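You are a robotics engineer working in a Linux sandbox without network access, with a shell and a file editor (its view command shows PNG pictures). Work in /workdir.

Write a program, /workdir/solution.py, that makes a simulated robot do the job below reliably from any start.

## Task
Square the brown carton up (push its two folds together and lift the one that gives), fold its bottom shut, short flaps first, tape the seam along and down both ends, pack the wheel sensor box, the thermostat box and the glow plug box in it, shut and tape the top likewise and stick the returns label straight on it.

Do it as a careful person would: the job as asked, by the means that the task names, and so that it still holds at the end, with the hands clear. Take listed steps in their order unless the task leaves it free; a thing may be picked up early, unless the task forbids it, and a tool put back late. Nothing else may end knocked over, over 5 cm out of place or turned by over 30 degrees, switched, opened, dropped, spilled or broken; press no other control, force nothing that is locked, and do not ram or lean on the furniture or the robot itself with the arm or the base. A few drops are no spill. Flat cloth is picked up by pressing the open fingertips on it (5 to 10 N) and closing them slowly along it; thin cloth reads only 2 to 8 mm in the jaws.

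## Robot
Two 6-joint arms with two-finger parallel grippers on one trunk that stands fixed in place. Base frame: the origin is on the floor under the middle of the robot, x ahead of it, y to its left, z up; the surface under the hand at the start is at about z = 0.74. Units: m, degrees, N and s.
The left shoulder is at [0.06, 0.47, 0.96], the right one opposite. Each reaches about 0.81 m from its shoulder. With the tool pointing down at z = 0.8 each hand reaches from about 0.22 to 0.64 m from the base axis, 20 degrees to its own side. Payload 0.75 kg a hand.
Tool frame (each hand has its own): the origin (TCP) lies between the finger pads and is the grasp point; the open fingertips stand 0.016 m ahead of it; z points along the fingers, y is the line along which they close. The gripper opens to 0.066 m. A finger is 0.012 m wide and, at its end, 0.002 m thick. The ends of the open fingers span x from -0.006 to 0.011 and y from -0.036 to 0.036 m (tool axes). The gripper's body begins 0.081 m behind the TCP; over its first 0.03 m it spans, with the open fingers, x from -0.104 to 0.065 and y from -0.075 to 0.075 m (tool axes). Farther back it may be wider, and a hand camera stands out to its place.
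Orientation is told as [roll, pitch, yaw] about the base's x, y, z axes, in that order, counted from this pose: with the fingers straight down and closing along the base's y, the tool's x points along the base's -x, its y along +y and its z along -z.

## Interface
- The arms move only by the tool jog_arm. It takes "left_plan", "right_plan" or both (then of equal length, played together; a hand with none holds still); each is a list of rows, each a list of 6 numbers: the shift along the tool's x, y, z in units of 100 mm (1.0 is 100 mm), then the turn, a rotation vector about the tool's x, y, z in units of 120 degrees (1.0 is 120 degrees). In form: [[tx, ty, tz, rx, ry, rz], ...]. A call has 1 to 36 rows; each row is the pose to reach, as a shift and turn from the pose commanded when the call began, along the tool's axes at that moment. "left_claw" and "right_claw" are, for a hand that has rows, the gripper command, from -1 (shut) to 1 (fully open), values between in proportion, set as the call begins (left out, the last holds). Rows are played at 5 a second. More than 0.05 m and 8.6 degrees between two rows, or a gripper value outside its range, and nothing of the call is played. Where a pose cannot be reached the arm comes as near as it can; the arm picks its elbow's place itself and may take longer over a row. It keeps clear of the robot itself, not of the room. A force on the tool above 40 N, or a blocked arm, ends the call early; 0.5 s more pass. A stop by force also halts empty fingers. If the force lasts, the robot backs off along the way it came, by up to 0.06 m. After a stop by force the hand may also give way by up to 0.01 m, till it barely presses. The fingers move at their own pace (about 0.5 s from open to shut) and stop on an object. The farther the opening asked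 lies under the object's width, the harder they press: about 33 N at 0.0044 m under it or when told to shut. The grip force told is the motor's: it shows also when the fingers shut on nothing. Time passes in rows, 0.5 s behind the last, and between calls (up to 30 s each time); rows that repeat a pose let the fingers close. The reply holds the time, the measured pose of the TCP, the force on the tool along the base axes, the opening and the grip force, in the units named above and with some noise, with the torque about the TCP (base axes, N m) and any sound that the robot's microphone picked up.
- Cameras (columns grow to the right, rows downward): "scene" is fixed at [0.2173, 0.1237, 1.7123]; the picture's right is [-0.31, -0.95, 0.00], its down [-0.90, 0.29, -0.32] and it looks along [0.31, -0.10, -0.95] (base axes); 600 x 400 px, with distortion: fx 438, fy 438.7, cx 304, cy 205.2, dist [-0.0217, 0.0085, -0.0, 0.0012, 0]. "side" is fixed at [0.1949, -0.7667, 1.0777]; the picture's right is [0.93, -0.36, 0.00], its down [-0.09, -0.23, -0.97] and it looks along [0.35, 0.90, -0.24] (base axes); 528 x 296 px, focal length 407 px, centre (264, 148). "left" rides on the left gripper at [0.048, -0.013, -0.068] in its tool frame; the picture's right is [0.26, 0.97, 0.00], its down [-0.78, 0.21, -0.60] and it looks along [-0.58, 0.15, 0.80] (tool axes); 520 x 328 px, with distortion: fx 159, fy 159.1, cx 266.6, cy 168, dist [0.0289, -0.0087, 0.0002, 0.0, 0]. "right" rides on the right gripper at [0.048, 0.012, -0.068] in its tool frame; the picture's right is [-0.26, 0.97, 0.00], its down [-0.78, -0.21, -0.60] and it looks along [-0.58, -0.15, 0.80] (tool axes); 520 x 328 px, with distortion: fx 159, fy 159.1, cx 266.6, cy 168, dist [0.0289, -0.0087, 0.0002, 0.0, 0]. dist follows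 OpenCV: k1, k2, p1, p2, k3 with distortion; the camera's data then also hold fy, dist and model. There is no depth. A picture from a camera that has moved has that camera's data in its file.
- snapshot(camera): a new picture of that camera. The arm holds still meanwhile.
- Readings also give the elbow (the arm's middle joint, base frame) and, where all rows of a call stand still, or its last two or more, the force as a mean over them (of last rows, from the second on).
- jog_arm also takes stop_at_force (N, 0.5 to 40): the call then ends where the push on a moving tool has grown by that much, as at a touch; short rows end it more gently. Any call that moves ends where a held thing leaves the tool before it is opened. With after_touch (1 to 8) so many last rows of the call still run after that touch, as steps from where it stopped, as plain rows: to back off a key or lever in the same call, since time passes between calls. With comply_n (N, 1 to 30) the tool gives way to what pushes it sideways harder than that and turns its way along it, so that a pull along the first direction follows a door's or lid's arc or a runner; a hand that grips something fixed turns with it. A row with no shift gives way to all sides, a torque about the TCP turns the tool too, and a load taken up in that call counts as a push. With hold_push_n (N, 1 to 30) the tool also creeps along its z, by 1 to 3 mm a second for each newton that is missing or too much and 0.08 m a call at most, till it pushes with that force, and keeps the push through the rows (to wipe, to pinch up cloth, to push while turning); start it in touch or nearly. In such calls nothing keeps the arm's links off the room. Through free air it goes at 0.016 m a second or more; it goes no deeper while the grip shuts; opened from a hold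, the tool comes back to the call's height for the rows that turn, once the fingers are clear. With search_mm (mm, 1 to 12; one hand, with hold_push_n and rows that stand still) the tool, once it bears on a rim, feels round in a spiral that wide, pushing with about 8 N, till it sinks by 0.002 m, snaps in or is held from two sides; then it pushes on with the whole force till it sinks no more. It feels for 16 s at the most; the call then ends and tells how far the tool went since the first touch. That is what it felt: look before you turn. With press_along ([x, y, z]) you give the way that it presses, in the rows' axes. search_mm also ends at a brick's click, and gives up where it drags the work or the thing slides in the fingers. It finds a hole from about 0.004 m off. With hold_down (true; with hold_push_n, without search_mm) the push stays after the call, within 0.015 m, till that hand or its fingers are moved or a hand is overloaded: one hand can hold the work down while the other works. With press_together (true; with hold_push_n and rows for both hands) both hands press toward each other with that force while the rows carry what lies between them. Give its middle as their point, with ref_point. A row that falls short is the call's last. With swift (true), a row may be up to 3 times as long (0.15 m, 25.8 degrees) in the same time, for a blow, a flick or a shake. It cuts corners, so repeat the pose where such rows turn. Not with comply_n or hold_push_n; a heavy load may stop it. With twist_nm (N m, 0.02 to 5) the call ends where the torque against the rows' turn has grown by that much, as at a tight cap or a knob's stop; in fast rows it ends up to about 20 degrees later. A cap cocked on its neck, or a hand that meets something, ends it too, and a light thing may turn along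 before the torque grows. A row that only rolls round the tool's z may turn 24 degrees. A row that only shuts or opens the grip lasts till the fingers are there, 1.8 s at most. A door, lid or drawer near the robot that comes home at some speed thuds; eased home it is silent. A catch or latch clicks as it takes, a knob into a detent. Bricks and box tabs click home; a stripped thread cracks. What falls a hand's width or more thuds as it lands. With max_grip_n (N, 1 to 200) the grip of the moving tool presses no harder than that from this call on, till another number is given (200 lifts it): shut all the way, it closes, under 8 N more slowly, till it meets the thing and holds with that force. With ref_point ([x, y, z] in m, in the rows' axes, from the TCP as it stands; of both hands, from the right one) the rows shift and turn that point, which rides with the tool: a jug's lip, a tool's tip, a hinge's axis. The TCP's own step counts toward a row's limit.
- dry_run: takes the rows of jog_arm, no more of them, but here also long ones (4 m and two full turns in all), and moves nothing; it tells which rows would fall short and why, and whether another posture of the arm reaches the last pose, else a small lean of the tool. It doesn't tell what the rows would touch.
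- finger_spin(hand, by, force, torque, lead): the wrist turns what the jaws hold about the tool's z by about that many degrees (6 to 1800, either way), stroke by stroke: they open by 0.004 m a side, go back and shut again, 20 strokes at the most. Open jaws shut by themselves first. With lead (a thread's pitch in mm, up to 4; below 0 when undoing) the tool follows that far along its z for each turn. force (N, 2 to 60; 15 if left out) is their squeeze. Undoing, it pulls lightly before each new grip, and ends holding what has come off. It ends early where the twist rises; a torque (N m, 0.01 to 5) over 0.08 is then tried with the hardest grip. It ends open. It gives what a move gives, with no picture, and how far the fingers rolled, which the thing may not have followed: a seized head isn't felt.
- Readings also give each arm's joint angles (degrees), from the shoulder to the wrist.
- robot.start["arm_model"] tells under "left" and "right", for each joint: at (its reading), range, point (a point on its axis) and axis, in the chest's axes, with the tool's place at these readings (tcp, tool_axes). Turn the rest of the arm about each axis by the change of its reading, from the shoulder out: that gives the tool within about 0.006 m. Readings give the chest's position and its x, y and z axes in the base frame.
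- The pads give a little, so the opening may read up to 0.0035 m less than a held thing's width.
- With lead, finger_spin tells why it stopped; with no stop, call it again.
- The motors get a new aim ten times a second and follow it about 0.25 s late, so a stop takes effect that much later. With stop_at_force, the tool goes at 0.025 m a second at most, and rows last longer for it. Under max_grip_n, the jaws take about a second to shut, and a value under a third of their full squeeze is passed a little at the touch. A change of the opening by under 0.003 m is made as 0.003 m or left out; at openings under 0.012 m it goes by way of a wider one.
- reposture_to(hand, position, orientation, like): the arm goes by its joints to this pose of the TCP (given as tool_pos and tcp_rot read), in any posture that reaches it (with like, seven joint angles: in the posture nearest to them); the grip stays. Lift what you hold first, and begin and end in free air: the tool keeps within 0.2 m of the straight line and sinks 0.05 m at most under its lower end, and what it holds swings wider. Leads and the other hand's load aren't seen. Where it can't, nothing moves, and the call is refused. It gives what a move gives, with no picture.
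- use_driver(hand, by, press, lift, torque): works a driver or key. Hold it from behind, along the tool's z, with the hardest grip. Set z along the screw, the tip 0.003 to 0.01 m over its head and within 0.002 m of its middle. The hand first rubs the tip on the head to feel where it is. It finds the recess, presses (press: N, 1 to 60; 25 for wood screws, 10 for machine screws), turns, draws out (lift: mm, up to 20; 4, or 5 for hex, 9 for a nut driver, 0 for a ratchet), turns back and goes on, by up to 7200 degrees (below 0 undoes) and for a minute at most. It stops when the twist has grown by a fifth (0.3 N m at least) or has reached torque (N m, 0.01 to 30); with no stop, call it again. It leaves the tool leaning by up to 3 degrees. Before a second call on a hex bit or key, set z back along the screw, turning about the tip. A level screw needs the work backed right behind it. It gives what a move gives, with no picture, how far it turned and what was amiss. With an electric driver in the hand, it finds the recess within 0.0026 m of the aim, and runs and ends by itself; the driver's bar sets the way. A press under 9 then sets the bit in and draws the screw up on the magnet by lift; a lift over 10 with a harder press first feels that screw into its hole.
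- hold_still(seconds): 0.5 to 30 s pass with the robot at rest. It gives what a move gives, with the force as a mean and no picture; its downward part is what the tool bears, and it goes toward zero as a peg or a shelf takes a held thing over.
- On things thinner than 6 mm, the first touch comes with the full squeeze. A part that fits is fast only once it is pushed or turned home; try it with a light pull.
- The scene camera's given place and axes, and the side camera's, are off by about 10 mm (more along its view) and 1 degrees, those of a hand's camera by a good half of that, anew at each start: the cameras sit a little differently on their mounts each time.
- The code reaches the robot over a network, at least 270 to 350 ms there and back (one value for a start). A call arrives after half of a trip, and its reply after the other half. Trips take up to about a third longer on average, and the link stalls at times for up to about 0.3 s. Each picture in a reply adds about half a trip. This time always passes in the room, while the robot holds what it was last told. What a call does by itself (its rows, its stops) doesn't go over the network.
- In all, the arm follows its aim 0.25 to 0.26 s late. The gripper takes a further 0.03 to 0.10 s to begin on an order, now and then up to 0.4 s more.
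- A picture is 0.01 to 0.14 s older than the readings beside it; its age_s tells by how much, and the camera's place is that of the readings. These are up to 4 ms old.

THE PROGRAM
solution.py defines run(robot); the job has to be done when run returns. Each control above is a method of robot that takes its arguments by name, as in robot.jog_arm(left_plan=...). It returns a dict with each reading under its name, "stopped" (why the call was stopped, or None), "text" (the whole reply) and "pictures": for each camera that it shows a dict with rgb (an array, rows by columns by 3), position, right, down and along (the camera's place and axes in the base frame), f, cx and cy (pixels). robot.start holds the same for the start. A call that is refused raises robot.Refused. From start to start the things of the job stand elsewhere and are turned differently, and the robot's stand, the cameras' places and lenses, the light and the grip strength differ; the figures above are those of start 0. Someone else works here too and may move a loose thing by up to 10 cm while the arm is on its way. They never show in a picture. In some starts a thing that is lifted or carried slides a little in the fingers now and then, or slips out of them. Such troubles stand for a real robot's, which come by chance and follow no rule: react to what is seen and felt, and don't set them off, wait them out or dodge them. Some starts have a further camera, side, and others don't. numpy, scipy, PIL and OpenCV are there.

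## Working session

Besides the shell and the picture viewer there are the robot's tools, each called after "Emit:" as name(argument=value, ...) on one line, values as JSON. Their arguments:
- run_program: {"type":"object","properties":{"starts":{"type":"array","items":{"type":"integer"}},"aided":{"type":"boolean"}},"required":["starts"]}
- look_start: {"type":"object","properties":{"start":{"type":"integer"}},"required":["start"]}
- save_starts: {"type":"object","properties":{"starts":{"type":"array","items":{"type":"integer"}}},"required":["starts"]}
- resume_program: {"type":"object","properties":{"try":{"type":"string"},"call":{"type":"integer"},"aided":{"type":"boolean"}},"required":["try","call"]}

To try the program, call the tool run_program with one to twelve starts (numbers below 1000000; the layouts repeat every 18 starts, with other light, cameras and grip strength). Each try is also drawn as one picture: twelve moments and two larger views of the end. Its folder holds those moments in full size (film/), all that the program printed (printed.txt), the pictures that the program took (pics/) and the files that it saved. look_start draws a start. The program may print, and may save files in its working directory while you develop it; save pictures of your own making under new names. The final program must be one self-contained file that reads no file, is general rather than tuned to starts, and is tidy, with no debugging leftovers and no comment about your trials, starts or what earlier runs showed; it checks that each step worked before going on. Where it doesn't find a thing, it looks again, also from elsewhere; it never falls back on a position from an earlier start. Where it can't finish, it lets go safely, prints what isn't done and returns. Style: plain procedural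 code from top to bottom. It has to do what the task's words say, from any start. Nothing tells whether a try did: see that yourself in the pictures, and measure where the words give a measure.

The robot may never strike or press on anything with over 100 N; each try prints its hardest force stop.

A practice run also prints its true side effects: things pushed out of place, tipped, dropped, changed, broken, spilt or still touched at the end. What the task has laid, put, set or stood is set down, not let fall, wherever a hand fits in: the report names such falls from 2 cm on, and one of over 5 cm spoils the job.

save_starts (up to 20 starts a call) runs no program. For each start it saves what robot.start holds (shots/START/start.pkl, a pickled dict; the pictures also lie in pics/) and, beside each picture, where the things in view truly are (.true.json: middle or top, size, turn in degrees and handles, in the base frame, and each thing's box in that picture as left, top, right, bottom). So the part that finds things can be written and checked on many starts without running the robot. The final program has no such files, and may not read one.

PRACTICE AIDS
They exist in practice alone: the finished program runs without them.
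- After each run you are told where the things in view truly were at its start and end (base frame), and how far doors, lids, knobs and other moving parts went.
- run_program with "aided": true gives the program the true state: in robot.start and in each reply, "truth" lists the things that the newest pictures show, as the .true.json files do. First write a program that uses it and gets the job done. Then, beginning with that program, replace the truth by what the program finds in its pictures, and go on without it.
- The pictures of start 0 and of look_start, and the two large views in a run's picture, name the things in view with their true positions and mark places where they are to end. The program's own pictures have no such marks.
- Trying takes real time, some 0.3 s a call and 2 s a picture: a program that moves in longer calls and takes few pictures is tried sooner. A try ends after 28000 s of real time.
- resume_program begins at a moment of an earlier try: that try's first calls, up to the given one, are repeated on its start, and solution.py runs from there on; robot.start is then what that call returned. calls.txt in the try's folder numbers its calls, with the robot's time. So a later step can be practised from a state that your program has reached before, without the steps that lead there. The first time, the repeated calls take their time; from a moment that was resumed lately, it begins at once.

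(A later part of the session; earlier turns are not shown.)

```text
truly, parts that move: brown carton back bottom flap turns from 90 (shut) to 0 (open) degrees: 0 at the start, -0.4 to 90.3 on the way, 90 at the end; brown carton back wall turns from 90 (shut) to 0 (open) degrees: 178 at the start, 46.8 to 178 on the way, 92.2 at the end; brown carton front bottom flap turns from 90 (shut) to 0 (open) degrees: 0 at the start, 0 to 90.3 on the way, 90 at the end; brown carton left bottom flap turns from 90 (shut) to 0 (open) degrees: 0 at the start, -0.3 to 152.3 on the way, 89.7 at the end; brown carton left wall turns from 90 (shut) to 0 (open) degrees: 2 at the start, 2 to 133.2 on the way, 87.8 at the end; brown carton back top flap turns from 90 (shut) to 0 (open) degrees: 0 at the start, -2.8 to 90.3 on the way, 90.2 at the end; brown carton right top flap turns from 90 (shut) to 0 (open) degrees: -0 at the start, -0.8 to 147.1 on the way, 89.9 at the end; brown carton left top flap turns from 90 (shut) to 0 (open) degrees: 0 at the start, 0 to 145.9 on the way, 89.9 at the end
The carton is packed, taped and labelled.

start 307: the program ran to its end; ended at 1338 s after 501 calls; force stops 0; side effects: none; picture: runs/119_start307/film.png
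truly, at the start (base frame, m): brown carton middle [0.48, 0.065, 0.742], turned -90.0 degrees; wheel sensor box middle [0.369, 0.326, 0.758], turned -115.0 degrees; brown carton inside top [0.435, 0.065, 0.828], turned -90.0 degrees; thermostat box middle [0.508, 0.246, 0.76], turned 143.0 degrees; glow plug box middle [0.58, 0.343, 0.754], turned -174.0 degrees; returns label middle [0.405, -0.33, 0.815], turned -90.0 degrees; brown carton back bottom flap middle [0.386, -0.105, 0.752], turned to 0.0 degrees (shut 90.0, open 0.0); brown carton right bottom flap middle [0.39, -0.14, 0.745], turned to -0.0 degrees (shut 90.0, open 0.0); brown carton back wall middle [0.48, -0.105, 0.752], turned to 178.0 degrees (shut 90.0, open 0.0); brown carton front bottom flap middle [0.386, 0.065, 0.742], turned to 0.0 degrees (shut 90.0, open 0.0); brown carton left bottom flap middle [0.39, 0.1, 0.749], turned to 0.0 degrees (shut 90.0, open 0.0); brown carton left wall middle [0.48, 0.1, 0.749], turned to 2.0 degrees (shut 90.0, open 0.0); label feeder middle [0.431, -0.33, 0.777], turned -90.0 degrees; brown carton back top flap middle [0.574, -0.105, 0.752], turned to 0.0 degrees (shut 90.0, open 0.0); brown carton left top flap middle [0.57, 0.1, 0.749], turned to 0.0 degrees (shut 90.0, open 0.0); brown carton front top flap middle [0.574, 0.065, 0.742], turned to 0.0 degrees (shut 90.0, open 0.0)
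truly, at the end (base frame, m): brown carton middle [0.503, 0.007, 0.792], turned -50.0 degrees; wheel sensor box middle [0.394, -0.084, 0.765], turned 131.0 degrees; brown carton inside top [0.437, -0.049, 0.748], turned -50.0 degrees; thermostat box middle [0.476, -0.012, 0.765], turned 132.0 degrees; glow plug box middle [0.433, -0.048, 0.761], turned 130.0 degrees; returns label middle [0.408, -0.079, 0.845], turned -141.0 degrees; label feeder middle [0.431, -0.33, 0.777], turned -90.0 degrees; brown carton back wall middle [0.374, -0.11, 0.792], turned to 92.0 degrees (shut 90.0, open 0.0); red tape gun middle [0.624, -0.397, 0.769], turned -97.0 degrees; brown carton back top flap middle [0.407, -0.082, 0.843], turned to 90.2 degrees (shut 90.0, open 0.0)
truly, parts that move: brown carton back bottom flap turns from 90 (shut) to 0 (open) degrees: 0 at the start, 0 to 90.3 on the way, 90 at the end; brown carton right bottom flap turns from 90 (shut) to 0 (open) degrees: -0 at the start, -0 to 147.1 on the way, 89.7 at the end; brown carton back wall turns from 90 (shut) to 0 (open) degrees: 178 at the start, 45 to 178 on the way, 92 at the end; brown carton front bottom flap turns from 90 (shut) to 0 (open) degrees: 0 at the start, -0.6 to 90.3 on the way, 90 at the end; brown carton left bottom flap turns from 90 (shut) to 0 (open) degrees: 0 at the start, -0.3 to 151.5 on the way, 89.7 at the end; brown carton left wall turns from 90 (shut) to 0 (open) degrees: 2 at the start, 2 to 135 on the way, 88 at the end; brown carton back top flap turns from 90 (shut) to 0 (open) degrees: 0 at the start, -3.1 to 90.3 on the way, 90.2 at the end; brown carton left top flap turns from 90 (shut) to 0 (open) degrees: 0 at the start, -1 to 151.1 on the way, 92 at the end
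The carton is packed, taped and labelled.

start 308: the program ran to its end; ended at 1117 s after 419 calls; force stops 0; side effects: none; picture: runs/119_start308/film.png
truly, at the start (base frame, m): wheel sensor box middle [0.355, 0.306, 0.758], turned 128.0 degrees; brown carton inside top [0.435, 0.065, 0.828], turned -90.0 degrees; thermostat box middle [0.467, 0.246, 0.76], turned 22.0 degrees; glow plug box middle [0.65, 0.334, 0.754], turned 60.0 degrees; returns label middle [0.405, -0.33, 0.815], turned -90.0 degrees; brown carton back bottom flap middle [0.386, -0.105, 0.752], turned to 0.0 degrees (shut 90.0, open 0.0); brown carton front bottom flap middle [0.386, 0.065, 0.742], turned to 0.0 degrees (shut 90.0, open 0.0); brown carton right bottom flap middle [0.39, -0.14, 0.745], turned to -0.0 degrees (shut 90.0, open 0.0); brown carton left bottom flap middle [0.39, 0.1, 0.749], turned to 0.0 degrees (shut 90.0, open 0.0); brown carton back wall middle [0.48, -0.105, 0.752], turned to 178.0 degrees (shut 90.0, open 0.0); brown carton left wall middle [0.48, 0.1, 0.749], turned to 2.0 degrees (shut 90.0, open 0.0); brown carton back top flap middle [0.574, -0.105, 0.752], turned to 0.0 degrees (shut 90.0, open 0.0); brown carton front top flap middle [0.574, 0.065, 0.742], turned to 0.0 degrees (shut 90.0, open 0.0); brown carton left top flap middle [0.57, 0.1, 0.749], turned to 0.0 degrees (shut 90.0, open 0.0); brown carton right top flap middle [0.57, -0.14, 0.745], turned to -0.0 degrees (shut 90.0, open 0.0); label feeder middle [0.431, -0.33, 0.777], turned -90.0 degrees
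truly, at the end (base frame, m): brown carton middle [0.513, 0.021, 0.792], turned -53.0 degrees; wheel sensor box middle [0.401, -0.068, 0.765], turned 126.0 degrees; brown carton inside top [0.444, -0.031, 0.748], turned -53.0 degrees; thermostat box middle [0.487, 0.0, 0.767], turned -54.0 degrees; glow plug box middle [0.445, -0.037, 0.761], turned -54.0 degrees; returns label middle [0.405, -0.33, 0.815], turned -90.0 degrees; label feeder middle [0.431, -0.33, 0.777], turned -90.0 degrees; brown carton back top flap middle [0.378, -0.088, 0.886], turned to 0.0 degrees (shut 90.0, open 0.0)
truly, parts that move: brown carton back bottom flap turns from 90 (shut) to 0 (open) degrees: 0 at the start, -1.4 to 90.3 on the way, 90 at the end; brown carton front bottom flap turns from 90 (shut) to 0 (open) degrees: 0 at the start, -1.7 to 90.2 on the way, 90 at the end; brown carton right bottom flap turns from 90 (shut) to 0 (open) degrees: -0 at the start, -1.3 to 147.2 on the way, 89.7 at the end; brown carton left bottom flap turns from 90 (shut) to 0 (open) degrees: 0 at the start, -1.6 to 151 on the way, 89.7 at the end; brown carton back wall turns from 90 (shut) to 0 (open) degrees: 178 at the start, 45 to 178 on the way, 92.2 at the end; brown carton left wall turns from 90 (shut) to 0 (open) degrees: 2 at the start, 2 to 135 on the way, 87.8 at the end; brown carton back top flap turns from 90 (shut) to 0 (open) degrees: 0 at the start, -3.5 to 1 on the way, 0 at the end; brown carton front top flap turns from 90 (shut) to 0 (open) degrees: 0 at the start, -1.3 to 13.7 on the way, -1.2 at the end
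Trouble while folding the top's short flaps: a short flap springs up again.
Trouble while folding the top's short flaps: the right hand has no room or reach for its work.
Trouble while folding the top's short flaps: the right hand has no room or reach for its work.
Trouble while folding the top's short flaps: the right hand has no room or reach for its work.
Trouble while folding the top's short flaps: the right hand has no room or reach for its work.
Trouble while folding the top's short flaps: the right hand has no room or reach for its work.
Trouble while folding the top's short flaps: the right hand has no room or reach for its work.
Not done: folding the top's short flaps, shutting and taping the top, sticking the label on, taking the hands clear

start 309: the program ran to its end; ended at 1335 s after 484 calls; force stops 0; side effects: none; picture: runs/119_start309/film.png
truly, at the start (base frame, m): brown carton middle [0.342, 0.123, 0.742], turned -70.0 degrees; wheel sensor box middle [0.54, 0.288, 0.758], turned -61.0 degrees; brown carton inside top [0.3, 0.108, 0.828], turned -70.0 degrees; thermostat box middle [0.281, 0.35, 0.76], turned -110.0 degrees; glow plug box middle [0.497, 0.391, 0.754], turned 172.0 degrees; returns label middle [0.278, -0.364, 0.815], turned -80.0 degrees; brown carton back bottom flap middle [0.311, -0.069, 0.752], turned to 0.0 degrees (shut 90.0, open 0.0); brown carton back wall middle [0.399, -0.037, 0.752], turned to 178.0 degrees (shut 90.0, open 0.0); brown carton right bottom flap middle [0.326, -0.1, 0.745], turned to -0.0 degrees (shut 90.0, open 0.0); brown carton right wall middle [0.411, -0.07, 0.745], turned to 2.0 degrees (shut 90.0, open 0.0); brown carton back top flap middle [0.488, -0.006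, 0.752], turned to 0.0 degrees (shut 90.0, open 0.0); brown carton left top flap middle [0.415, 0.186, 0.749], turned to 0.0 degrees (shut 90.0, open 0.0); brown carton right top flap middle [0.496, -0.04, 0.745], turned to -0.0 degrees (shut 90.0, open 0.0); brown carton left wall middle [0.331, 0.156, 0.749], turned to 2.0 degrees (shut 90.0, open 0.0); brown carton front bottom flap middle [0.254, 0.091, 0.742], turned to 0.0 degrees (shut 90.0, open 0.0); brown carton left bottom flap middle [0.246, 0.126, 0.749], turned to 0.0 degrees (shut 90.0, open 0.0)
truly, at the end (base frame, m): brown carton middle [0.515, 0.002, 0.792], turned -55.0 degrees; wheel sensor box middle [0.397, -0.078, 0.765], turned -55.0 degrees; brown carton inside top [0.444, -0.048, 0.748], turned -55.0 degrees; thermostat box middle [0.485, -0.015, 0.765], turned -54.0 degrees; glow plug box middle [0.443, -0.051, 0.761], turned 126.0 degrees; returns label middle [0.412, -0.077, 0.845], turned -147.0 degrees; label feeder middle [0.304, -0.359, 0.777], turned -80.0 degrees; red tape gun middle [0.578, -0.452, 0.769], turned -99.0 degrees; brown carton back wall middle [0.376, -0.101, 0.792], turned to 91.7 degrees (shut 90.0, open 0.0)
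truly, parts that move: brown carton back bottom flap turns from 90 (shut) to 0 (open) degrees: 0 at the start, 0 to 90.3 on the way, 90 at the end; brown carton back wall turns from 90 (shut) to 0 (open) degrees: 178 at the start, 45.5 to 178 on the way, 91.7 at the end; brown carton right bottom flap turns from 90 (shut) to 0 (open) degrees: -0 at the start, -1.7 to 147.1 on the way, 89.7 at the end; brown carton right wall turns from 90 (shut) to 0 (open) degrees: 2 at the start, 2 to 134.5 on the way, 88.3 at the end; brown carton back top flap turns from 90 (shut) to 0 (open) degrees: 0 at the start, -3 to 90.3 on the way, 90.2 at the end; brown carton left top flap turns from 90 (shut) to 0 (open) degrees: 0 at the start, -0.9 to 150.9 on the way, 91.8 at the end; brown carton right top flap turns from 90 (shut) to 0 (open) degrees: -0 at the start, -0.8 to 147 on the way, 89.9 at the end; brown carton left wall turns from 90 (shut) to 0 (open) degrees: 2 at the start, 2 to 134.5 on the way, 88.3 at the end
The carton is packed, taped and labelled.

start 310: the program ran to its end; ended at 1314 s after 483 calls; force stops 0; side effects: none; picture: runs/119_start310/film.png
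truly, at the start (base frame, m): wheel sensor box middle [0.359, 0.312, 0.758], turned -42.0 degrees; brown carton inside top [0.435, 0.065, 0.828], turned -90.0 degrees; thermostat box middle [0.645, 0.322, 0.76], turned -175.0 degrees; glow plug box middle [0.538, 0.305, 0.754], turned 118.0 degrees; returns label middle [0.405, -0.33, 0.815], turned -90.0 degrees; brown carton back bottom flap middle [0.386, -0.105, 0.752], turned to 0.0 degrees (shut 90.0, open 0.0); brown carton right bottom flap middle [0.39, -0.14, 0.745], turned to -0.0 degrees (shut 90.0, open 0.0); brown carton front bottom flap middle [0.386, 0.065, 0.742], turned to 0.0 degrees (shut 90.0, open 0.0); brown carton back wall middle [0.48, -0.105, 0.752], turned to 178.0 degrees (shut 90.0, open 0.0); brown carton left bottom flap middle [0.39, 0.1, 0.749], turned to 0.0 degrees (shut 90.0, open 0.0); brown carton left wall middle [0.48, 0.1, 0.749], turned to 2.0 degrees (shut 90.0, open 0.0); brown carton back top flap middle [0.574, -0.105, 0.752], turned to 0.0 degrees (shut 90.0, open 0.0); brown carton front top flap middle [0.574, 0.065, 0.742], turned to 0.0 degrees (shut 90.0, open 0.0); brown carton left top flap middle [0.57, 0.1, 0.749], turned to 0.0 degrees (shut 90.0, open 0.0); label feeder middle [0.431, -0.33, 0.777], turned -90.0 degrees
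truly, at the end (base frame, m): brown carton middle [0.513, 0.004, 0.792], turned -55.0 degrees; wheel sensor box middle [0.398, -0.08, 0.765], turned -55.0 degrees; brown carton inside top [0.441, -0.046, 0.748], turned -55.0 degrees; thermostat box middle [0.483, -0.014, 0.765], turned 125.0 degrees; glow plug box middle [0.44, -0.049, 0.761], turned 124.0 degrees; returns label middle [0.41, -0.076, 0.845], turned -146.0 degrees; label feeder middle [0.431, -0.33, 0.777], turned -90.0 degrees; brown carton back wall middle [0.373, -0.1, 0.792], turned to 92.2 degrees (shut 90.0, open 0.0); red tape gun middle [0.619, -0.421, 0.769], turned -100.0 degrees
truly, parts that move: brown carton back bottom flap turns from 90 (shut) to 0 (open) degrees: 0 at the start, -0.9 to 90.3 on the way, 90 at the end; brown carton right bottom flap turns from 90 (shut) to 0 (open) degrees: -0 at the start, -1.5 to 146.5 on the way, 89.7 at the end; brown carton front bottom flap turns from 90 (shut) to 0 (open) degrees: 0 at the start, -0.1 to 90.3 on the way, 90 at the end; brown carton back wall turns from 90 (shut) to 0 (open) degrees: 178 at the start, 45.9 to 178 on the way, 92.2 at the end; brown carton left bottom flap turns from 90 (shut) to 0 (open) degrees: 0 at the start, -0.8 to 153.3 on the way, 89.7 at the end; brown carton left wall turns from 90 (shut) to 0 (open) degrees: 2 at the start, 2 to 134.1 on the way, 87.8 at the end; brown carton back top flap turns from 90 (shut) to 0 (open) degrees: 0 at the start, -2.6 to 90.3 on the way, 90.2 at the end; brown carton front top flap turns from 90 (shut) to 0 (open) degrees: 0 at the start, 0 to 90.3 on the way, 90.2 at the end
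The carton is packed, taped and labelled.

start 311: the program ran to its end; ended at 1031 s after 433 calls; force stops 0; side effects: none; picture: runs/119_start311/film.png
truly, at the start (base frame, m): brown carton middle [0.48, 0.065, 0.742], turned -90.0 degrees; wheel sensor box middle [0.377, 0.348, 0.758], turned -92.0 degrees; brown carton inside top [0.435, 0.065, 0.828], turned -90.0 degrees; thermostat box middle [0.494, 0.237, 0.76], turned -141.0 degrees; glow plug box middle [0.607, 0.357, 0.754], turned -140.0 degrees; returns label middle [0.405, -0.33, 0.815], turned -90.0 degrees; brown carton back bottom flap middle [0.386, -0.105, 0.752], turned to 0.0 degrees (shut 90.0, open 0.0); brown carton right bottom flap middle [0.39, -0.14, 0.745], turned to -0.0 degrees (shut 90.0, open 0.0); brown carton back wall middle [0.48, -0.105, 0.752], turned to 178.0 degrees (shut 90.0, open 0.0); brown carton front bottom flap middle [0.386, 0.065, 0.742], turned to 0.0 degrees (shut 90.0, open 0.0); brown carton left bottom flap middle [0.39, 0.1, 0.749], turned to 0.0 degrees (shut 90.0, open 0.0); brown carton left wall middle [0.48, 0.1, 0.749], turned to 2.0 degrees (shut 90.0, open 0.0); brown carton back top flap middle [0.574, -0.105, 0.752], turned to 0.0 degrees (shut 90.0, open 0.0); brown carton right top flap middle [0.57, -0.14, 0.745], turned to -0.0 degrees (shut 90.0, open 0.0); label feeder middle [0.431, -0.33, 0.777], turned -90.0 degrees; brown carton left top flap middle [0.57, 0.1, 0.749], turned to 0.0 degrees (shut 90.0, open 0.0)
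truly, at the end (base frame, m): brown carton middle [0.357, -0.113, 0.876], turned -47.0 degrees; wheel sensor box middle [0.377, 0.348, 0.758], turned -92.0 degrees; brown carton inside top [0.419, -0.054, 0.921], turned -47.0 degrees; thermostat box middle [0.5, 0.303, 0.76], turned -179.0 degrees; glow plug box middle [0.607, 0.357, 0.754], turned -140.0 degrees; returns label middle [0.405, -0.33, 0.815], turned -90.0 degrees; label feeder middle [0.431, -0.33, 0.777], turned -90.0 degrees; brown carton front bottom flap middle [0.388, -0.084, 0.927], turned to 90.2 degrees (shut 90.0, open 0.0); brown carton front top flap middle [0.357, -0.113, 0.783], turned to 1.3 degrees (shut 90.0, open 0.0); brown carton right bottom flap middle [0.477, -0.112, 0.923], turned to 90.0 degrees (shut 90.0, open 0.0); brown carton right wall middle [0.506, -0.144, 0.876], turned to 87.7 degrees (shut 90.0, open 0.0)
truly, parts that move: brown carton back bottom flap turns from 90 (shut) to 0 (open) degrees: 0 at the start, 0 to 90.3 on the way, 90.3 at the end; brown carton right bottom flap turns from 90 (shut) to 0 (open) degrees: -0 at the start, -1.7 to 146.7 on the way, 90 at the end; brown carton back wall turns from 90 (shut) to 0 (open) degrees: 178 at the start, 45 to 178 on the way, 92.3 at the end; brown carton front bottom flap turns from 90 (shut) to 0 (open) degrees: 0 at the start, 0 to 90.3 on the way, 90.2 at the end; brown carton left bottom flap turns from 90 (shut) to 0 (open) degrees: 0 at the start, -0.6 to 153 on the way, 93.1 at the end; brown carton left wall turns from 90 (shut) to 0 (open) degrees: 2 at the start, 2 to 135 on the way, 87.7 at the end; brown carton back top flap turns from 90 (shut) to 0 (open) degrees: 0 at the start, -3 to 1.8 on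 the way, -0.6 at the end; brown carton right top flap turns from 90 (shut) to 0 (open) degrees: -0 at the start, -0 to -0 on the way, 0 at the end
Trouble while shutting and taping the bottom: the tape does not lie all along the seam and down both ends.
Trouble while shutting and taping the bottom: the carton does not get to the working place.
Trouble while shutting and taping the bottom: the carton does not get to the working place.
Trouble while shutting and taping the bottom: the carton does not get to the working place.
Trouble while shutting and taping the bottom: the carton does not get to the working place.
Trouble while shutting and taping the bottom: the carton does not get to the working place.
Trouble while shutting and taping the bottom: the carton does not get to the working place.
Not done: shutting and taping the bottom, turning the carton over, packing the wheel sensor box, packing the thermostat box, packing the glow plug box, centring the boxes, folding the top's short flaps, shutting and taping the top, sticking the label on, taking the hands clear
```

View /workdir/runs/119_start303/film.png

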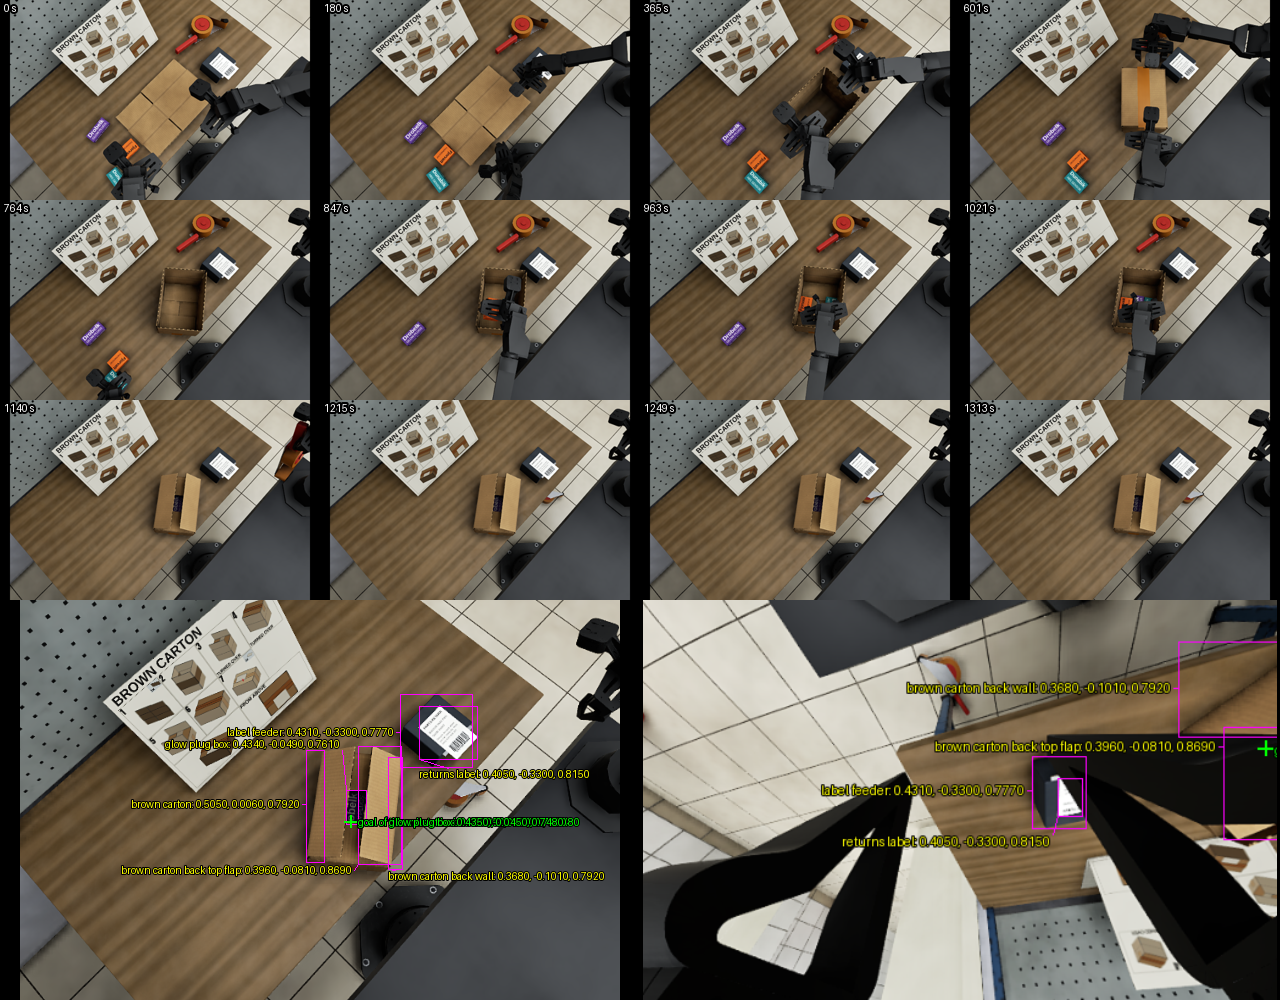

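```bash
cd /workdir; cp solution.py dev/solution_119.py; cat dev/r.py; ls runs/119_start303 runs/119_start303/pics | head -30; cat src/8_job.py
```

```text
"""run harness: logs to log.txt, saves snapshots and checkpoints, compares estimates with the truth"""
exec(open('/workdir/dev/h.py').read())
import builtins
D.trace=();D.cams=('left','right');D.names=['carton'];D.log=None;D.save=True;D.step=0;D.tag=0
def print(*a,**k):
    if D.mock: return builtins.print(*a,**k)
    if D.log is None: D.log=open('log.txt','w')
    builtins.print(f'[{D.n}]',*a,file=D.log,flush=True)
    if str(a[0]).startswith(('Trouble','Not done','The ')): builtins.print(f'[{D.n}]',*[str(x)[:130] for x in a])
def note(r):
    for t in r.get('truth') or []: D.truth[t['name']]=t
    if 'truth' in r: D.seen=[t['name'] for t in r['truth']]
def stack(tb=None): return '>'.join(f'{f.name}:{f.lineno}' for f in (traceback.extract_tb(tb) if tb else traceback.extract_stack()) if '/src/' in f.filename and f.name not in('call','follow','move','attempt','work_through','run','snapshot','begin_way'))
class Proxy:
    def __getattr__(s,name):
        if name in('start','Refused'): return getattr(D.robot,name)
        def f(**k):
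            r=getattr(D.robot,name)(**k);D.n+=1
            if D.mock: return r
            if name=='snapshot':
                note(r);D.last=r.get('truth') or []
                if D.save:
                    c=k['camera'];p=r['pictures'][c];cv2.imwrite(f's{D.n:03d}_{c}.png',p['rgb'][:,:,::-1]);link.now.update(r)
                    pickle.dump(dict(dump(),pic={k:v for k,v in p.items() if k!='rgb'},truth=r.get('truth')),open(f's{D.n:03d}_{c}.pkl','wb'))
            else:
                extra=[l[:330] for l in r['text'].split('\n') if not l.startswith(('time_s','left_','right_','chest','left joints','right joints','stops so far'))]
                pickle.dump((D.n,name,stack(),k,{a:b for a,b in r.items() if a not in('pictures','truth')}),open('calls.pkl','ab'))
                print('  .',stack(),*[f"{h[0]}F={fmt(r[h+'_contact_force'],1)} o={r[h+'_opening']*1000:.1f}" for h in SIDE if h+'_plan' in k],*extra)
                if any(t in stack() for t in D.trace):
                    T=[];link.now.update(r)
                    for c in D.cams: s.snapshot(camera=c);T+=D.last
                    print('     true',*[error_of(n,T).split('|')[-1] for n in D.names],*[f'{h[0]}tip={fmt(actual(h)[0]+actual(h)[1][:,2]*.016)}' for h in SIDE])
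            return r
        return f
def error_of(name,truth):
    s=things[name].state
    if name=='carton':
        t=true_state(truth,s);return fs(s)+' | true '+fs(t)
    T={t['name']:t for t in truth};p,R=place(name)
    t=T.get({'label':'returns label','gun':'red tape gun'}.get(name,name))
    if name=='gun': p=p+R@GUNC
    return f"{fmt(p)} {heading(R[:,0]):.0f}"+(f" | true-est {fmt(V(*t['centre'])-p)} yaw {wrap(t['yaw']-heading(R[:,0]),90):.0f} tilt {t['tilt']}" if t else '')
GUNC=V(.1402,.05,0)
_snapshot,_locate,_attempt,_lih,_scan,_best=snapshot,locate,attempt,look_in_hand,scan_flaps,best_posture
def snapshot(camera,*a):
    v=_snapshot(camera,*a);v.truth=getattr(D,'last',[]);return v
def locate(views,name,*a):
    t=time.process_time();ok=_locate(views,name,*a)
    if ok or 'keep_track' not in stack(): print('look',name,''.join(v.camera[0] for v in views),f'{agreement(views,name):.2f}' if ok else 'FAIL',error_of(name,sum((v.truth for v in views),[])),f'{time.process_time()-t:.0f}s')
    return ok
def scan_flaps(views,flaps):
    _scan(views,flaps);print('scan',error_of('carton',sum((v.truth for v in views),[])))
def look_in_hand(name,*a):
    s=things[name].state.copy();_lih(name,*a);d=things[name].state-s;print('in hand',name,fmt(d[:3]),fmt(d[3:6],1),error_of(name,D.truth.values()).split('|')[-1])
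_share,_inside=tape_share,look_inside
def tape_share(views,a,b,facing):
    r=_share(views,a,b,facing);D.shares=getattr(D,'shares',[])[-2:]+[r]
    if facing[2] and len(views)>1: print('tape',D.shares)
    return r
def look_inside(names):
    _inside(names)
    if not D.mock:
        m,a=level_frame(true_state(D.truth.values(),things['carton'].state))
        print('inside',*[fmt(in_carton(n).mean(0)[:2])+'/'+(fmt((D.truth[n]['centre']-m)@a-Z*in_carton(n).mean(0)) if n in D.truth else '') for n in names],fmt(middle_gap()) if len(names)>1 else '')
def best_posture(hand,poses,*a,**k):
    r=_best(hand,poses,*a,**k)
    if r[1]<-.004 and sys._getframe(1).f_code.co_name=='begin_way': print('NO POSTURE',hand,r[1]);why(hand,poses)
    return r
def cp(name):
    if not D.mock: pickle.dump(dump(),open(f'cp_{name}.pkl','wb'));print(f'== cp {name} t={link.now["time_s"]:.0f}')
def attempt(title,action):
    titles=[t for t,_ in STEPS]
    if title in titles and D.step!=titles.index(title): D.step=titles.index(title);cp(D.step)
    def traced():
        try: action()
        except Trouble as e:
            print('raised at',stack(e.__traceback__))
            if not D.mock:
                T=[];cp(f't{D.n}')
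                for c in ['scene',*SIDE]+['side']*('side' in D.robot.start.get('pictures',{})): link.robot.snapshot(camera=c);T+=D.last
                if 'carton' in things: print('state',error_of('carton',T))
            raise
    return _attempt(title,traced)
def begin(robot,run=None,name=None):
    D.robot=robot;link.robot=Proxy()
    if run: restore(pickle.load(open(glob.glob(f'/workdir/runs/{run}*/cp_{name}.pkl')[0],'rb')))
    else:
        link.now.update(robot.start);note(robot.start)
        for h in SIDE: settle(h)
def go(robot,run=None,first=0,last=None,tries=4):
    global TRIES
    TRIES=tries;begin(robot,run,first);D.step=first
    work_through(STEPS[first:last])
    if last: cp(last)
def at(robot,f):
    """take up the state saved with a snapshot"""
    D.robot=robot;link.robot=Proxy();restore(pickle.load(open(glob.glob(f'/workdir/runs/{f}_*.pkl')[0],'rb')));D.truth={}
def retry(robot,run,name,first,last=None):
    """go on after a trouble"""
    begin(robot,run,name);D.step=first;attempt('backing off',back_off)
    for job.failures in (1,2,3):
        if attempt(*STEPS[first]): return work_through(STEPS[first+1:last or first+1])
        attempt('backing off',back_off)
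runs/119_start303:
calls.txt
film
film.png
pics
printed.txt
solution.py

runs/119_start303/pics:
000_left.json
000_left.png
000_right.json
000_right.png
000_scene.json
000_scene.png
000_side.json
000_side.png
004_scene.json
004_scene.png
007_left.json
007_left.png
010_left.json
010_left.png
012_left.json
012_left.png
017_left.json
017_left.png
023_left.json
023_left.png
025_left.json
# ---------------------------------------------------------------- the job

def turned_states(*pitches):
    state = things["carton"].state
    return [on_bench("carton", [*state[:PITCH], pitch, *state[YAW:]]) for pitch in pitches]


def stand_bottom_up():
    seek("carton", turned_states(90, 180))
    stand_up(180)


def turn_over():
    seek("carton", turned_states(180, 270, 360))
    if things["carton"].state[PITCH] == 180:
        lay_down()
    stand_up(360)


def clear_away():
    for hand in SIDE:
        rest(hand)


TRIES = 7
STEPS = [("finding the things", survey),
         ("squaring the carton", square_up),
         ("standing it bottom up", stand_bottom_up),
         ("folding the bottom's short flaps", fold_short_flaps),
         ("shutting and taping the bottom", seal),
         ("turning the carton over", turn_over),
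         *[(f"packing the {name}", partial(pack, name)) for name in BOXES],
         ("centring the boxes", centre_boxes),
         ("folding the top's short flaps", fold_short_flaps),
         ("shutting and taping the top", seal),
         ("sticking the label on", stick_label),
         ("taking the hands clear", clear_away)]


def back_off():
    """After trouble, note what the hands have lost, take the empty ones away and put the gun back."""
    call("hold_still", seconds=2)
    for name, held in things.items():
        if held.holder and name != "label" and opening(held.holder) < 0.01:
            unhold(name)
            held.state[2:YAW] = AREAS[name][0][2:YAW]
    for hand in SIDE:
        if not len(arm[hand].held):
            withdraw(hand)
    if "gun" in things and things["gun"].holder:
        put_gun_back()


def put_back(name):
    """Set a held box or the label down where it was taken."""
    hand = things[name].holder
    pose = compose(things[name].home, inverse(pose_of(things[name].state)))
    ways = [[shifted(pose, vec(-nearer, 0, height)) for height in (0.06, 0)] for nearer in (0, 0.02, 0.04)]
    way = roomiest(hand, ways, None, ["feeder"])
    begin_way(hand, way, None, ["feeder"])
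    move({hand: way}, step=0.008)
    unhold(name)
    set_jaws([hand], opening(hand) + 0.016)
    move({hand: way[0]}, free=True)


def attempt(title, action):
    """Do something, and tell whether it worked."""
    try:
        action()
    except (Trouble, link.robot.Refused) as trouble:
        print(f"Trouble while {title}: {trouble}.")
        return False
    return True


def work_through(steps):
    for index, (title, step) in enumerate(steps):
        for job.failures in range(TRIES):
            if attempt(title, step):
                break
            if not attempt("backing off", back_off):
                attempt("backing off", back_off)
        else:
            for name in [name for name in things if things[name].holder]:
                attempt(f"putting the {name} back", put_gun_back if name == "gun" else partial(put_back, name))
            attempt("taking the hands clear", clear_away)
            print("Not done:", ", ".join(title for title, _ in steps[index:]))
            return
    print("The carton is packed, taped and labelled.")


def run(robot):
    link.robot = robot
    link.now.update(robot.start)
    for hand in SIDE:
        settle(hand)
    work_through(STEPS)
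```

```bash
cd /workdir && cat src/2_arm.py
```

```text
# ---------------------------------------------------------------- the arms

LINKS = np.array([[0, 0, 0], [0.05955, 0, 0.3], [0, 0, 0.3], [0, 0, 0], [0, 0, 0], [0, 0, 0.1997]])
ROWS = 36
LOW = vec(-175, -104, 2, -175, -105, -175)
HIGH = vec(175, 70, 160, 175, 126, 175)
LEVERS = vec(1.5, 1.5, 1.2, 0.8, 1, 0.8)
# Balls (x, y, z, radius) in tool axes that cover the hand's body and one shut finger.
BODY = np.array([[-0.08, 0, -0.112, 0.033], [-0.045, 0, -0.12, 0.028], [0.048, 0, -0.08, 0.026],
                 [0, 0.033, -0.108, 0.03], [0, -0.033, -0.108, 0.03], [0, 0, -0.148, 0.042],
                 [0, 0, -0.197, 0.036]])
FINGER = np.array([[0, 0.002, 0.01, 0.005], [0.003, 0.005, -0.01, 0.009],
                   [0.008, 0.01, -0.035, 0.015], [0.008, 0.019, -0.066, 0.025]])

arm = {hand: SimpleNamespace(
    q=None,                  # the joint readings that the last move was meant to give
    aim=None,                # the joint angles of the commanded pose
    lag=np.zeros(6),         # on which side of its friction each joint rests, -1 to 1
    fix=np.zeros(12),        # offsets of the joints, and shift (mm) and turn of the camera
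    weight=0.0,              # of what is held, N
    held=np.zeros((0, 4)),   # balls that cover what is held, the first at its middle
) for hand in SIDE}
link = SimpleNamespace(robot=None, now={}, heard="")
TRUNK = Block(vec(0, 0, 0.5), vec(0.178, 0.7, 0.338))
FIXTURES = {"bench": Block(vec(0.7, 0, BENCH - 0.1), vec(0.53, 1, 0.1)),
            "rack": Block(vec(0, 0.9, 1), vec(0.5, 0.3, 1))}


def call(control, **arguments):
    reply = getattr(link.robot, control)(**arguments)
    link.now.update(reply)
    link.heard += "".join(line for line in reply["text"].splitlines() if line.startswith("heard"))
    return reply


def shoulder(hand):
    return vec(0.06, 0.47 * SIDE[hand], 0.96)


def chain(hand, q):
    """The joints' points and the TCP, the joints' axes, and the tool's axes, for one or many postures."""
    roll = -SIDE[hand] * Z
    points, axes, frame = [shoulder(hand) + 0 * q[..., :3]], [], np.eye(3)
    for i, axis in enumerate((roll, Y, Y, roll, Y, roll)):
        frame = frame @ spin(axis, q[..., i])
        axes.append(frame @ axis)
        points.append(points[-1] + frame @ LINKS[i])
    return points, axes, frame


def tool(hand, q):
    points, _, frame = chain(hand, q)
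    return points[-1], frame


def postures(hand, pose):
    """The two postures that give a tool pose, or none."""
    wrist = pose[0] - pose[1] @ LINKS[5] - shoulder(hand)
    span, upper, fore = norm(wrist), norm(LINKS[1]), norm(LINKS[2])
    if span >= upper + fore:
        return []
    crook = np.degrees(np.arctan2(LINKS[1, 0], LINKS[1, 2]))
    elbow = np.degrees(np.arccos((span**2 - upper**2 - fore**2) / (2 * upper * fore))) + crook
    lean = np.degrees(np.arccos(wrist[2] / span)
                      - np.arccos((span**2 + upper**2 - fore**2) / (2 * upper * span))) - crook
    m = (spin(Z, heading(wrist)) @ spin(Y, lean + elbow)).T @ pose[1]
    a, b, c = heading(m[:, 2]), np.degrees(np.arccos(min(m[2, 2], 1))), heading(m[2] * [-1, 1, 0])
    s = -SIDE[hand]
    return [vec(s * heading(wrist), lean, elbow, s * wrap(a + k), b * cos(k), s * wrap(c + k)) for k in (0, 180)]


def posture_near(hand, pose, q):
    found = [q + wrap(other - q) for other in postures(hand, pose)]
    if not found:
        raise Trouble(f"a pose is out of the {hand} hand's reach")
    return min(found, key=lambda other: abs(other - q).sum())


def read_pose(hand):
    angles = link.now[hand + "_tcp_rot"]
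    return vec(*link.now[hand + "_tool_pos"]), Rotation.from_euler("xyz", angles, degrees=True).as_matrix() @ DOWN


def read_joints(hand):
    """The joint readings, refined by the finer reading of the tool's pose."""
    coarse = np.delete(link.now[hand + "_joint angles"], 2)
    return posture_near(hand, read_pose(hand), coarse) if postures(hand, read_pose(hand)) else coarse


def opening(hand):
    return link.now[hand + "_opening"]


def actual(hand):
    """Where the tool is."""
    return tool(hand, read_joints(hand) + arm[hand].fix[:6])


def meant_joints(hand):
    return arm[hand].q + arm[hand].fix[:6]


def meant(hand, shift=0):
    """Where the tool was last sent, or a pose shifted from there."""
    position, axes = tool(hand, meant_joints(hand))
    return position + shift, axes


def gravity(hand, q):
    """The torque that the weights of an arm and its load put on each joint."""
    points, axes, frame = chain(hand, q)
    weights = [(1, 7.8, (points[1] + points[2]) / 2), (2, 7.8, (points[2] + points[3]) / 2),
               (4, 9.8, points[4] + frame[:, 2] * 0.08)]
    weights += [(5, arm[hand].weight, points[6] + frame @ ball[:3]) for ball in arm[hand].held[:1]]
    return vec(*[sum(weight * np.cross(axes[j], middle - points[j])[2]
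                     for last, weight, middle in weights if j <= last) for j in range(6)])


def aim_for(hand, q, lag):
    """The joint angles to aim at so that the soft joints, with their sag and friction, come to read q."""
    torque = gravity(hand, q)
    sag = torque * vec(0, 0.18, 0.08, 0.5, 0.35, 0.5)
    friction = vec(0.19, 0.54, 0.14, 0.2, 0.25, 0.2) + abs(torque) * vec(0, 0.075, 0.075, 0.1, 0.15, 0)
    return q + sag + lag * friction


def settle(hand):
    """Take the readings of a hand that hangs free as the start of its next move."""
    arm[hand].q = read_joints(hand)
    arm[hand].aim = aim_for(hand, arm[hand].q, arm[hand].lag)


def rows_between(hand, aim, end):
    """How many rows a step takes. A heavily loaded shoulder stalls unless it lifts slowly."""
    a, b = tool(hand, aim), tool(hand, end)
    fastest = np.interp(abs(gravity(hand, aim)[1]), (10.5, 11.7, 12.5), (9, 2, 0.35))
    return 1 + int(max(norm(b[0] - a[0]) / 0.047, norm(turn_between(a[1], b[1])) / 8.2,
                       abs(aim - end).max() / 12, (aim - end)[1] / fastest))


def follow(paths, **options):
    """Play lists of postures, one for each hand, as rows."""
    rows = {hand: [(arm[hand].q, arm[hand].lag, arm[hand].aim)] for hand in paths}
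    for step in zip(*paths.values()):
        ends = {}
        for hand, q in zip(paths, step):
            q = q - arm[hand].fix[:6]
            before, lag, aim = rows[hand][-1]
            lag = np.clip(lag + (q - before) / 0.08, -1, 1)
            ends[hand] = q, lag, aim, aim_for(hand, q, lag)
        parts = max(rows_between(hand, *ends[hand][2:]) for hand in paths)
        for hand, (q, lag, aim, end) in ends.items():
            rows[hand] += [(q, lag, between) for between in np.linspace(aim, end, parts + 1)[1:]]
    for first in range(1, max(map(len, rows.values())), ROWS):
        for hand in paths:
            origin, frame = tool(hand, arm[hand].aim)
            poses = [tool(hand, aim) for _, _, aim in rows[hand][first:first + ROWS]]
            options[hand + "_plan"] = [np.r_[(position - origin) @ frame * 10, turn_between(frame, axes) / 120].tolist()
                                       for position, axes in poses]
        reply = call("jog_arm", **options)
        if reply["stopped"] or "out of reach" in reply["text"]:
            for hand in paths:
                arm[hand].lag = -np.tanh(gravity(hand, read_joints(hand)))
                settle(hand)
            reason = reply["stopped"] or "a move fell short"
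            raise (Bump if "force" in reason or "blocked" in reason else Trouble)(reason)
        for hand in paths:
            arm[hand].q, arm[hand].lag, arm[hand].aim = rows[hand][first:first + ROWS][-1]


def swing(hand, path):
    """Follow postures with one arm. Rows cannot take the wrist through straight, so there it goes by its joints."""
    path = [q for q in path[:-1] if abs(q - arm[hand].fix[:6])[4] > 4] + [path[-1]]
    for side, part in groupby(path, key=lambda q: q[4] > arm[hand].fix[4]):
        part = list(part)
        if side != (arm[hand].q[4] > 0):
            q = part[0] - arm[hand].fix[:6]
            aim = aim_for(hand, q, arm[hand].lag)
            position, axes = tool(hand, aim)
            call("reposture_to", hand=hand, position=position.tolist(), like=np.insert(q, 2, 0).tolist(),
                 orientation=Rotation.from_matrix(axes @ DOWN).as_euler("xyz", degrees=True).tolist())
            arm[hand].q, arm[hand].aim = q, aim
        follow({hand: part})


def claw(width):
    return float(np.clip(width / 0.033 - 1, -1, 1))


def move(ways, step=0.02, turn=6, pause=0, free=False, jaws=None, **options):
    """Take one hand or both along straight lines through a pose or a list of poses.

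    With free, the hands are known to end in free air. jaws is the opening to set.
    """
    paths = {hand: [meant_joints(hand)] for hand in ways}
    for stage in zip(*[way if isinstance(way, list) else [way] for way in ways.values()]):
        legs = {hand: (tool(hand, paths[hand][-1]), pose) for hand, pose in zip(ways, stage)}
        count = 1 + int(max(max(norm(b[0] - a[0]) / step, norm(turn_between(a[1], b[1])) / turn)
                            for a, b in legs.values()))
        for (hand, (a, b)), k in product(legs.items(), range(count)):
            paths[hand].append(posture_near(hand, blend(a, b, (k + 1) / count), paths[hand][-1]))
    if jaws is not None:
        options.update({hand + "_claw": claw(jaws) for hand in ways})
    follow({hand: path[1:] + path[-1:] * pause for hand, path in paths.items()}, **options)
    if free:
        for hand in ways:
            settle(hand)


def balls(hand, q, jaws=None):
    """Middles and radii of balls that cover the forearm, the hand and its load, for many postures."""
    finger = FINGER + vec(0, (opening(hand) if jaws is None else jaws) / 2, 0, 0)
    local = np.vstack([BODY, finger, finger * [1, -1, 1, 1], arm[hand].held])
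    points, _, frames = chain(hand, q)
    forearm = np.stack([points[3] + (points[2] - points[3]) * k / 6 for k in range(1, 7)], axis=1)
    middles = points[6][:, None] + np.einsum("nij,kj->nki", frames, local[:, :3])
    return np.concatenate([middles, forearm], axis=1), np.r_[local[:, 3], [0.032] * 6]


def place(name, joints=None):
    """The pose of a thing; of a held one, with its arm at these joint readings or else where it was sent."""
    pose, hand = pose_of(things[name].state), things[name].holder
    if hand is None:
        return pose
    return compose(tool(hand, (joints[hand] if joints else arm[hand].q) + arm[hand].fix[:6]), pose)


def blocks(name, joints=None):
    """The blocks of a thing or fixture in the base frame."""
    if name in FIXTURES:
        return [FIXTURES[name]]
    position, axes = place(name, joints)
    return [block._replace(middle=position + axes @ block.middle, axes=axes @ block.axes)
            for block in things[name].shape(things[name].state)]


def blocks_around(name, joints=None):
    return [block for other in things if other != name for block in blocks(other, joints)]


def distance(points, block):
    beyond = abs((points - block.middle) @ block.axes) - block.half
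    return norm(np.maximum(beyond, 0), axis=-1) + np.minimum(beyond.max(axis=-1), 0)


def gaps(hand, q, jaws=None, ignore=()):
    """For many postures, the gap to each block around and to the robot, which judges its trunk by the readings."""
    middles, radii = balls(hand, q, jaws)
    around = [*FIXTURES, *[name for name in things if not things[name].holder]]
    found = [distance(middles, block) for name in around if name not in ignore for block in blocks(name)]
    found.append(distance(balls(hand, q - arm[hand].fix[:6], jaws)[0], TRUNK))
    found.append(norm(middles - shoulder(hand) + Z * 0.04, axis=2) - 0.11)
    for other in SIDE:
        if other != hand and other not in ignore:
            theirs, sizes = balls(other, meant_joints(other)[None])
            found.append((norm(middles[:, :, None] - theirs, axis=3) - sizes).min(axis=2) - 0.012)
    return (np.array(found) - radii).min(axis=2).T


def postures_along(hand, poses, start):
    path = [start]
    for pose in poses:
        path.append(posture_near(hand, pose, path[-1]))
    return np.array(path[1:])


def best_posture(hand, poses, jaws=None, ignore=()):
    """The posture from which a hand best gets through some poses, and the room it has (below 0: none)."""
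    dense = poses[:1] + [blend(a, b, k / 3) for a, b in zip(poses, poses[1:]) for k in (1, 2, 3)]
    found = [(None, -np.inf)]
    if all(postures(hand, pose) for pose in dense):
        for start in sorted(postures(hand, poses[0]), key=lambda q: norm(q - arm[hand].q)):
            path = postures_along(hand, dense, start)
            read = path - arm[hand].fix[:6]
            spare = min((read - LOW).min() - 4, (HIGH - read).min() - 4, read[:, 2].min() - 22,
                        (read[:, 4] * np.sign(start[4])).min() - 5, (path[:, 4] * np.sign(start[4])).min() - 5)
            if spare > 0:
                found.append((start, min(0.012, spare / 400, gaps(hand, path, jaws, ignore).min())))
    return max(found, key=lambda pair: pair[1])


def room(hand, poses, jaws=None, touching=("carton",)):
    """How much room a hand has along some poses, apart from what it is meant to touch."""
    return best_posture(hand, poses, jaws, ("bench", *touching, *SIDE))[1]


def roomiest(hand, ways, jaws=None, touching=("carton",)):
    """The first of some ways that leaves a hand enough room, or else the best of them."""
    return max(ways, key=lambda way: min(room(hand, way, jaws, touching), 0.008))


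def between_postures(a, b, step):
    """Postures from a to b. Where the wrist passes through straight, it alone moves."""
    stops = [a, b]
    if a[4] * b[4] < 0:
        straight = a + (b - a) * a[4] / (a[4] - b[4])
        stops[1:1] = [straight + np.eye(6)[4] * np.clip(end[4], -8, 8) for end in (a, b)]
    return np.vstack([np.linspace(a, b, 2 + int(norm((b - a) * LEVERS) / step))[1:]
                      for a, b in zip(stops, stops[1:])])


def route(hand, start, end):
    """Postures through which an arm gets from start to end clear of everything: two trees grow till they meet."""
    least = np.minimum(0.02, gaps(hand, np.array([start, end])).min(axis=0) - 0.002)

    def clear(a, b):
        return (gaps(hand, between_postures(a, b, 2.5)) > least).all()

    def nearest(tree, q):
        return min(tree, key=lambda branch: norm((branch[-1] - q) * LEVERS))

    def cut_corners(path):
        path = np.vstack([path[0], *[np.linspace(a, b, 6)[1:] for a, b in zip(path, path[1:])]])
        kept = [0]
        while kept[-1] < len(path) - 1:
            ahead = (k for k in range(len(path) - 1, kept[-1], -1) if clear(path[kept[-1]], path[k]))
            kept.append(next((k for k in ahead if abs(path[k][4]) > 12 or k == len(path) - 1), kept[-1] // 5 * 5 + 5))
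        return path[kept]

    if clear(start, end):
        return [start, end]
    dice, trees, found = np.random.default_rng(int(link.now["time_s"])), ([[start]], [[end]]), []
    for count in range(2400):
        own, other = trees[count % 2], trees[1 - count % 2]
        aim = start + dice.uniform(-0.3, 1.3, 1).clip(0, 1) * (end - start)
        aim += dice.normal([0, -8, -3, 0, 0, 0], 12) * dice.uniform(1, 1.5 + count / 300)
        branch = nearest(own, aim)
        via = branch[-1] + (aim - branch[-1]) * min(1, dice.choice((8, 20, 60)) / norm(aim - branch[-1]))
        via = via.clip(LOW + [8, 8, 23, 8, 8, 8], HIGH - 6)
        if max(via[4] * np.sign([start[4], end[4]])) > 12 and clear(branch[-1], via):
            own.append(branch + [via])
            if clear(via, nearest(other, via)[-1]):
                found.append(cut_corners(cut_corners(nearest(trees[1], via) + nearest(trees[0], via)[::-1])[::-1]))
        if len(found) > 8 - count / 50 and found:
            return min(found, key=lambda path: norm(np.diff(path, axis=0) * LEVERS, axis=1).sum())
    raise Trouble(f"the {hand} arm finds no clear way")


def withdraw(hand):
    """Take a hand that is close to something straight away from it."""
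    position, axes = meant(hand)
    now = gaps(hand, meant_joints(hand)[None])[0]
    if now.min() > 0.015:
        return
    found = []
    for direction in (Z, -axes[:, 2], Z - axes[:, 2], *(spin(Z, np.arange(0, 360, 45)) @ vec(1, 0, 0.5))):
        way = [(position + unit(direction) * far, axes) for far in (0.005, 0.01, 0.02, 0.035, 0.05)]
        if postures(hand, way[-1]):
            path = postures_along(hand, way, meant_joints(hand))
            after = gaps(hand, path)
            worse = np.minimum(after - np.minimum(now, 0.005), 0).min()
            found.append((((path > LOW + 3) & (path < HIGH - 3)).all(), after[-1].min() + 5 * worse, way[-1]))
    move({hand: max(found, key=lambda option: option[:2])[2]}, step=0.008, free=True)


def travel(hand, end):
    """Bring an arm through free air to a posture, more slowly with a load."""
    if abs(meant_joints(hand) - end).max() > 10:
        withdraw(hand)
    stops = route(hand, meant_joints(hand), end)
    swing(hand, np.vstack([between_postures(a, b, 45 / (5 + arm[hand].weight)) for a, b in zip(stops, stops[1:])]))
    settle(hand)
    if abs(meant_joints(hand) - end).max() > 45:
        raise Trouble(f"the {hand} arm took another posture")


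def set_jaws(hands, width, pause=3, **options):
    move({hand: meant(hand) for hand in hands}, jaws=width, pause=pause, **options)


def grip(hands, force, least, most):
    """Shut the jaws, and open them again unless they stop on something of the expected width."""
    before = min(map(opening, hands))
    set_jaws(hands, 0, pause=9, max_grip_n=force)
    for hand in hands:
        if not least <= opening(hand) <= most:
            set_jaws(hands, before)
            raise Trouble(f"the {hand} hand got no proper grip")


def begin_way(hand, poses, jaws=None, touching=("carton",)):
    """Bring a hand to the first of some poses, in a posture that serves for them all."""
    end, space = best_posture(hand, poses, jaws, ("bench", *touching, *SIDE))
    if space < -0.004:
        raise Trouble(f"the {hand} hand has no room or reach for its work")
    if jaws is not None and abs(jaws - opening(hand)) > 0.003:
        withdraw(hand)
        set_jaws([hand], jaws, pause=2, max_grip_n=200)
    travel(hand, end)


def rest(hand):
    """Park a hand beside its shoulder, out of the scene camera's view of the bench."""
    pose = vec(0.24, 0.47 * SIDE[hand], 1.0), pointing(0, 85)
    if not alike(meant(hand), pose):
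        begin_way(hand, [pose])


def hold(hand, name, weight):
    """Note that a thing now rides with a hand."""
    state = things[name].state
    things[name].home, things[name].holder, arm[hand].weight = things[name].home or pose_of(state), hand, weight
    set_pose(state, compose(inverse(actual(hand)), pose_of(state)))
    position, axes = pose_of(state)
    cover = []
    for block in things[name].shape(state):
        radius, longest = np.median(block.half), block.half.argmax()
        ends = np.linspace(-1, 1, 1 + 2 * int(block.half.max() / radius / 1.3)) * (block.half.max() - 0.8 * radius)
        cover += [np.r_[position + axes @ (block.middle + block.axes[:, longest] * end), radius * 1.1]
                  for end in sorted(ends * (len(ends) > 1), key=abs)]
    arm[hand].held = np.array(cover)


def unhold(name):
    """Note that a thing no longer rides with its hand."""
    hand = things[name].holder
    set_pose(things[name].state, place(name))
    things[name].holder, arm[hand].weight, arm[hand].held = None, 0.0, np.zeros((0, 4))
```

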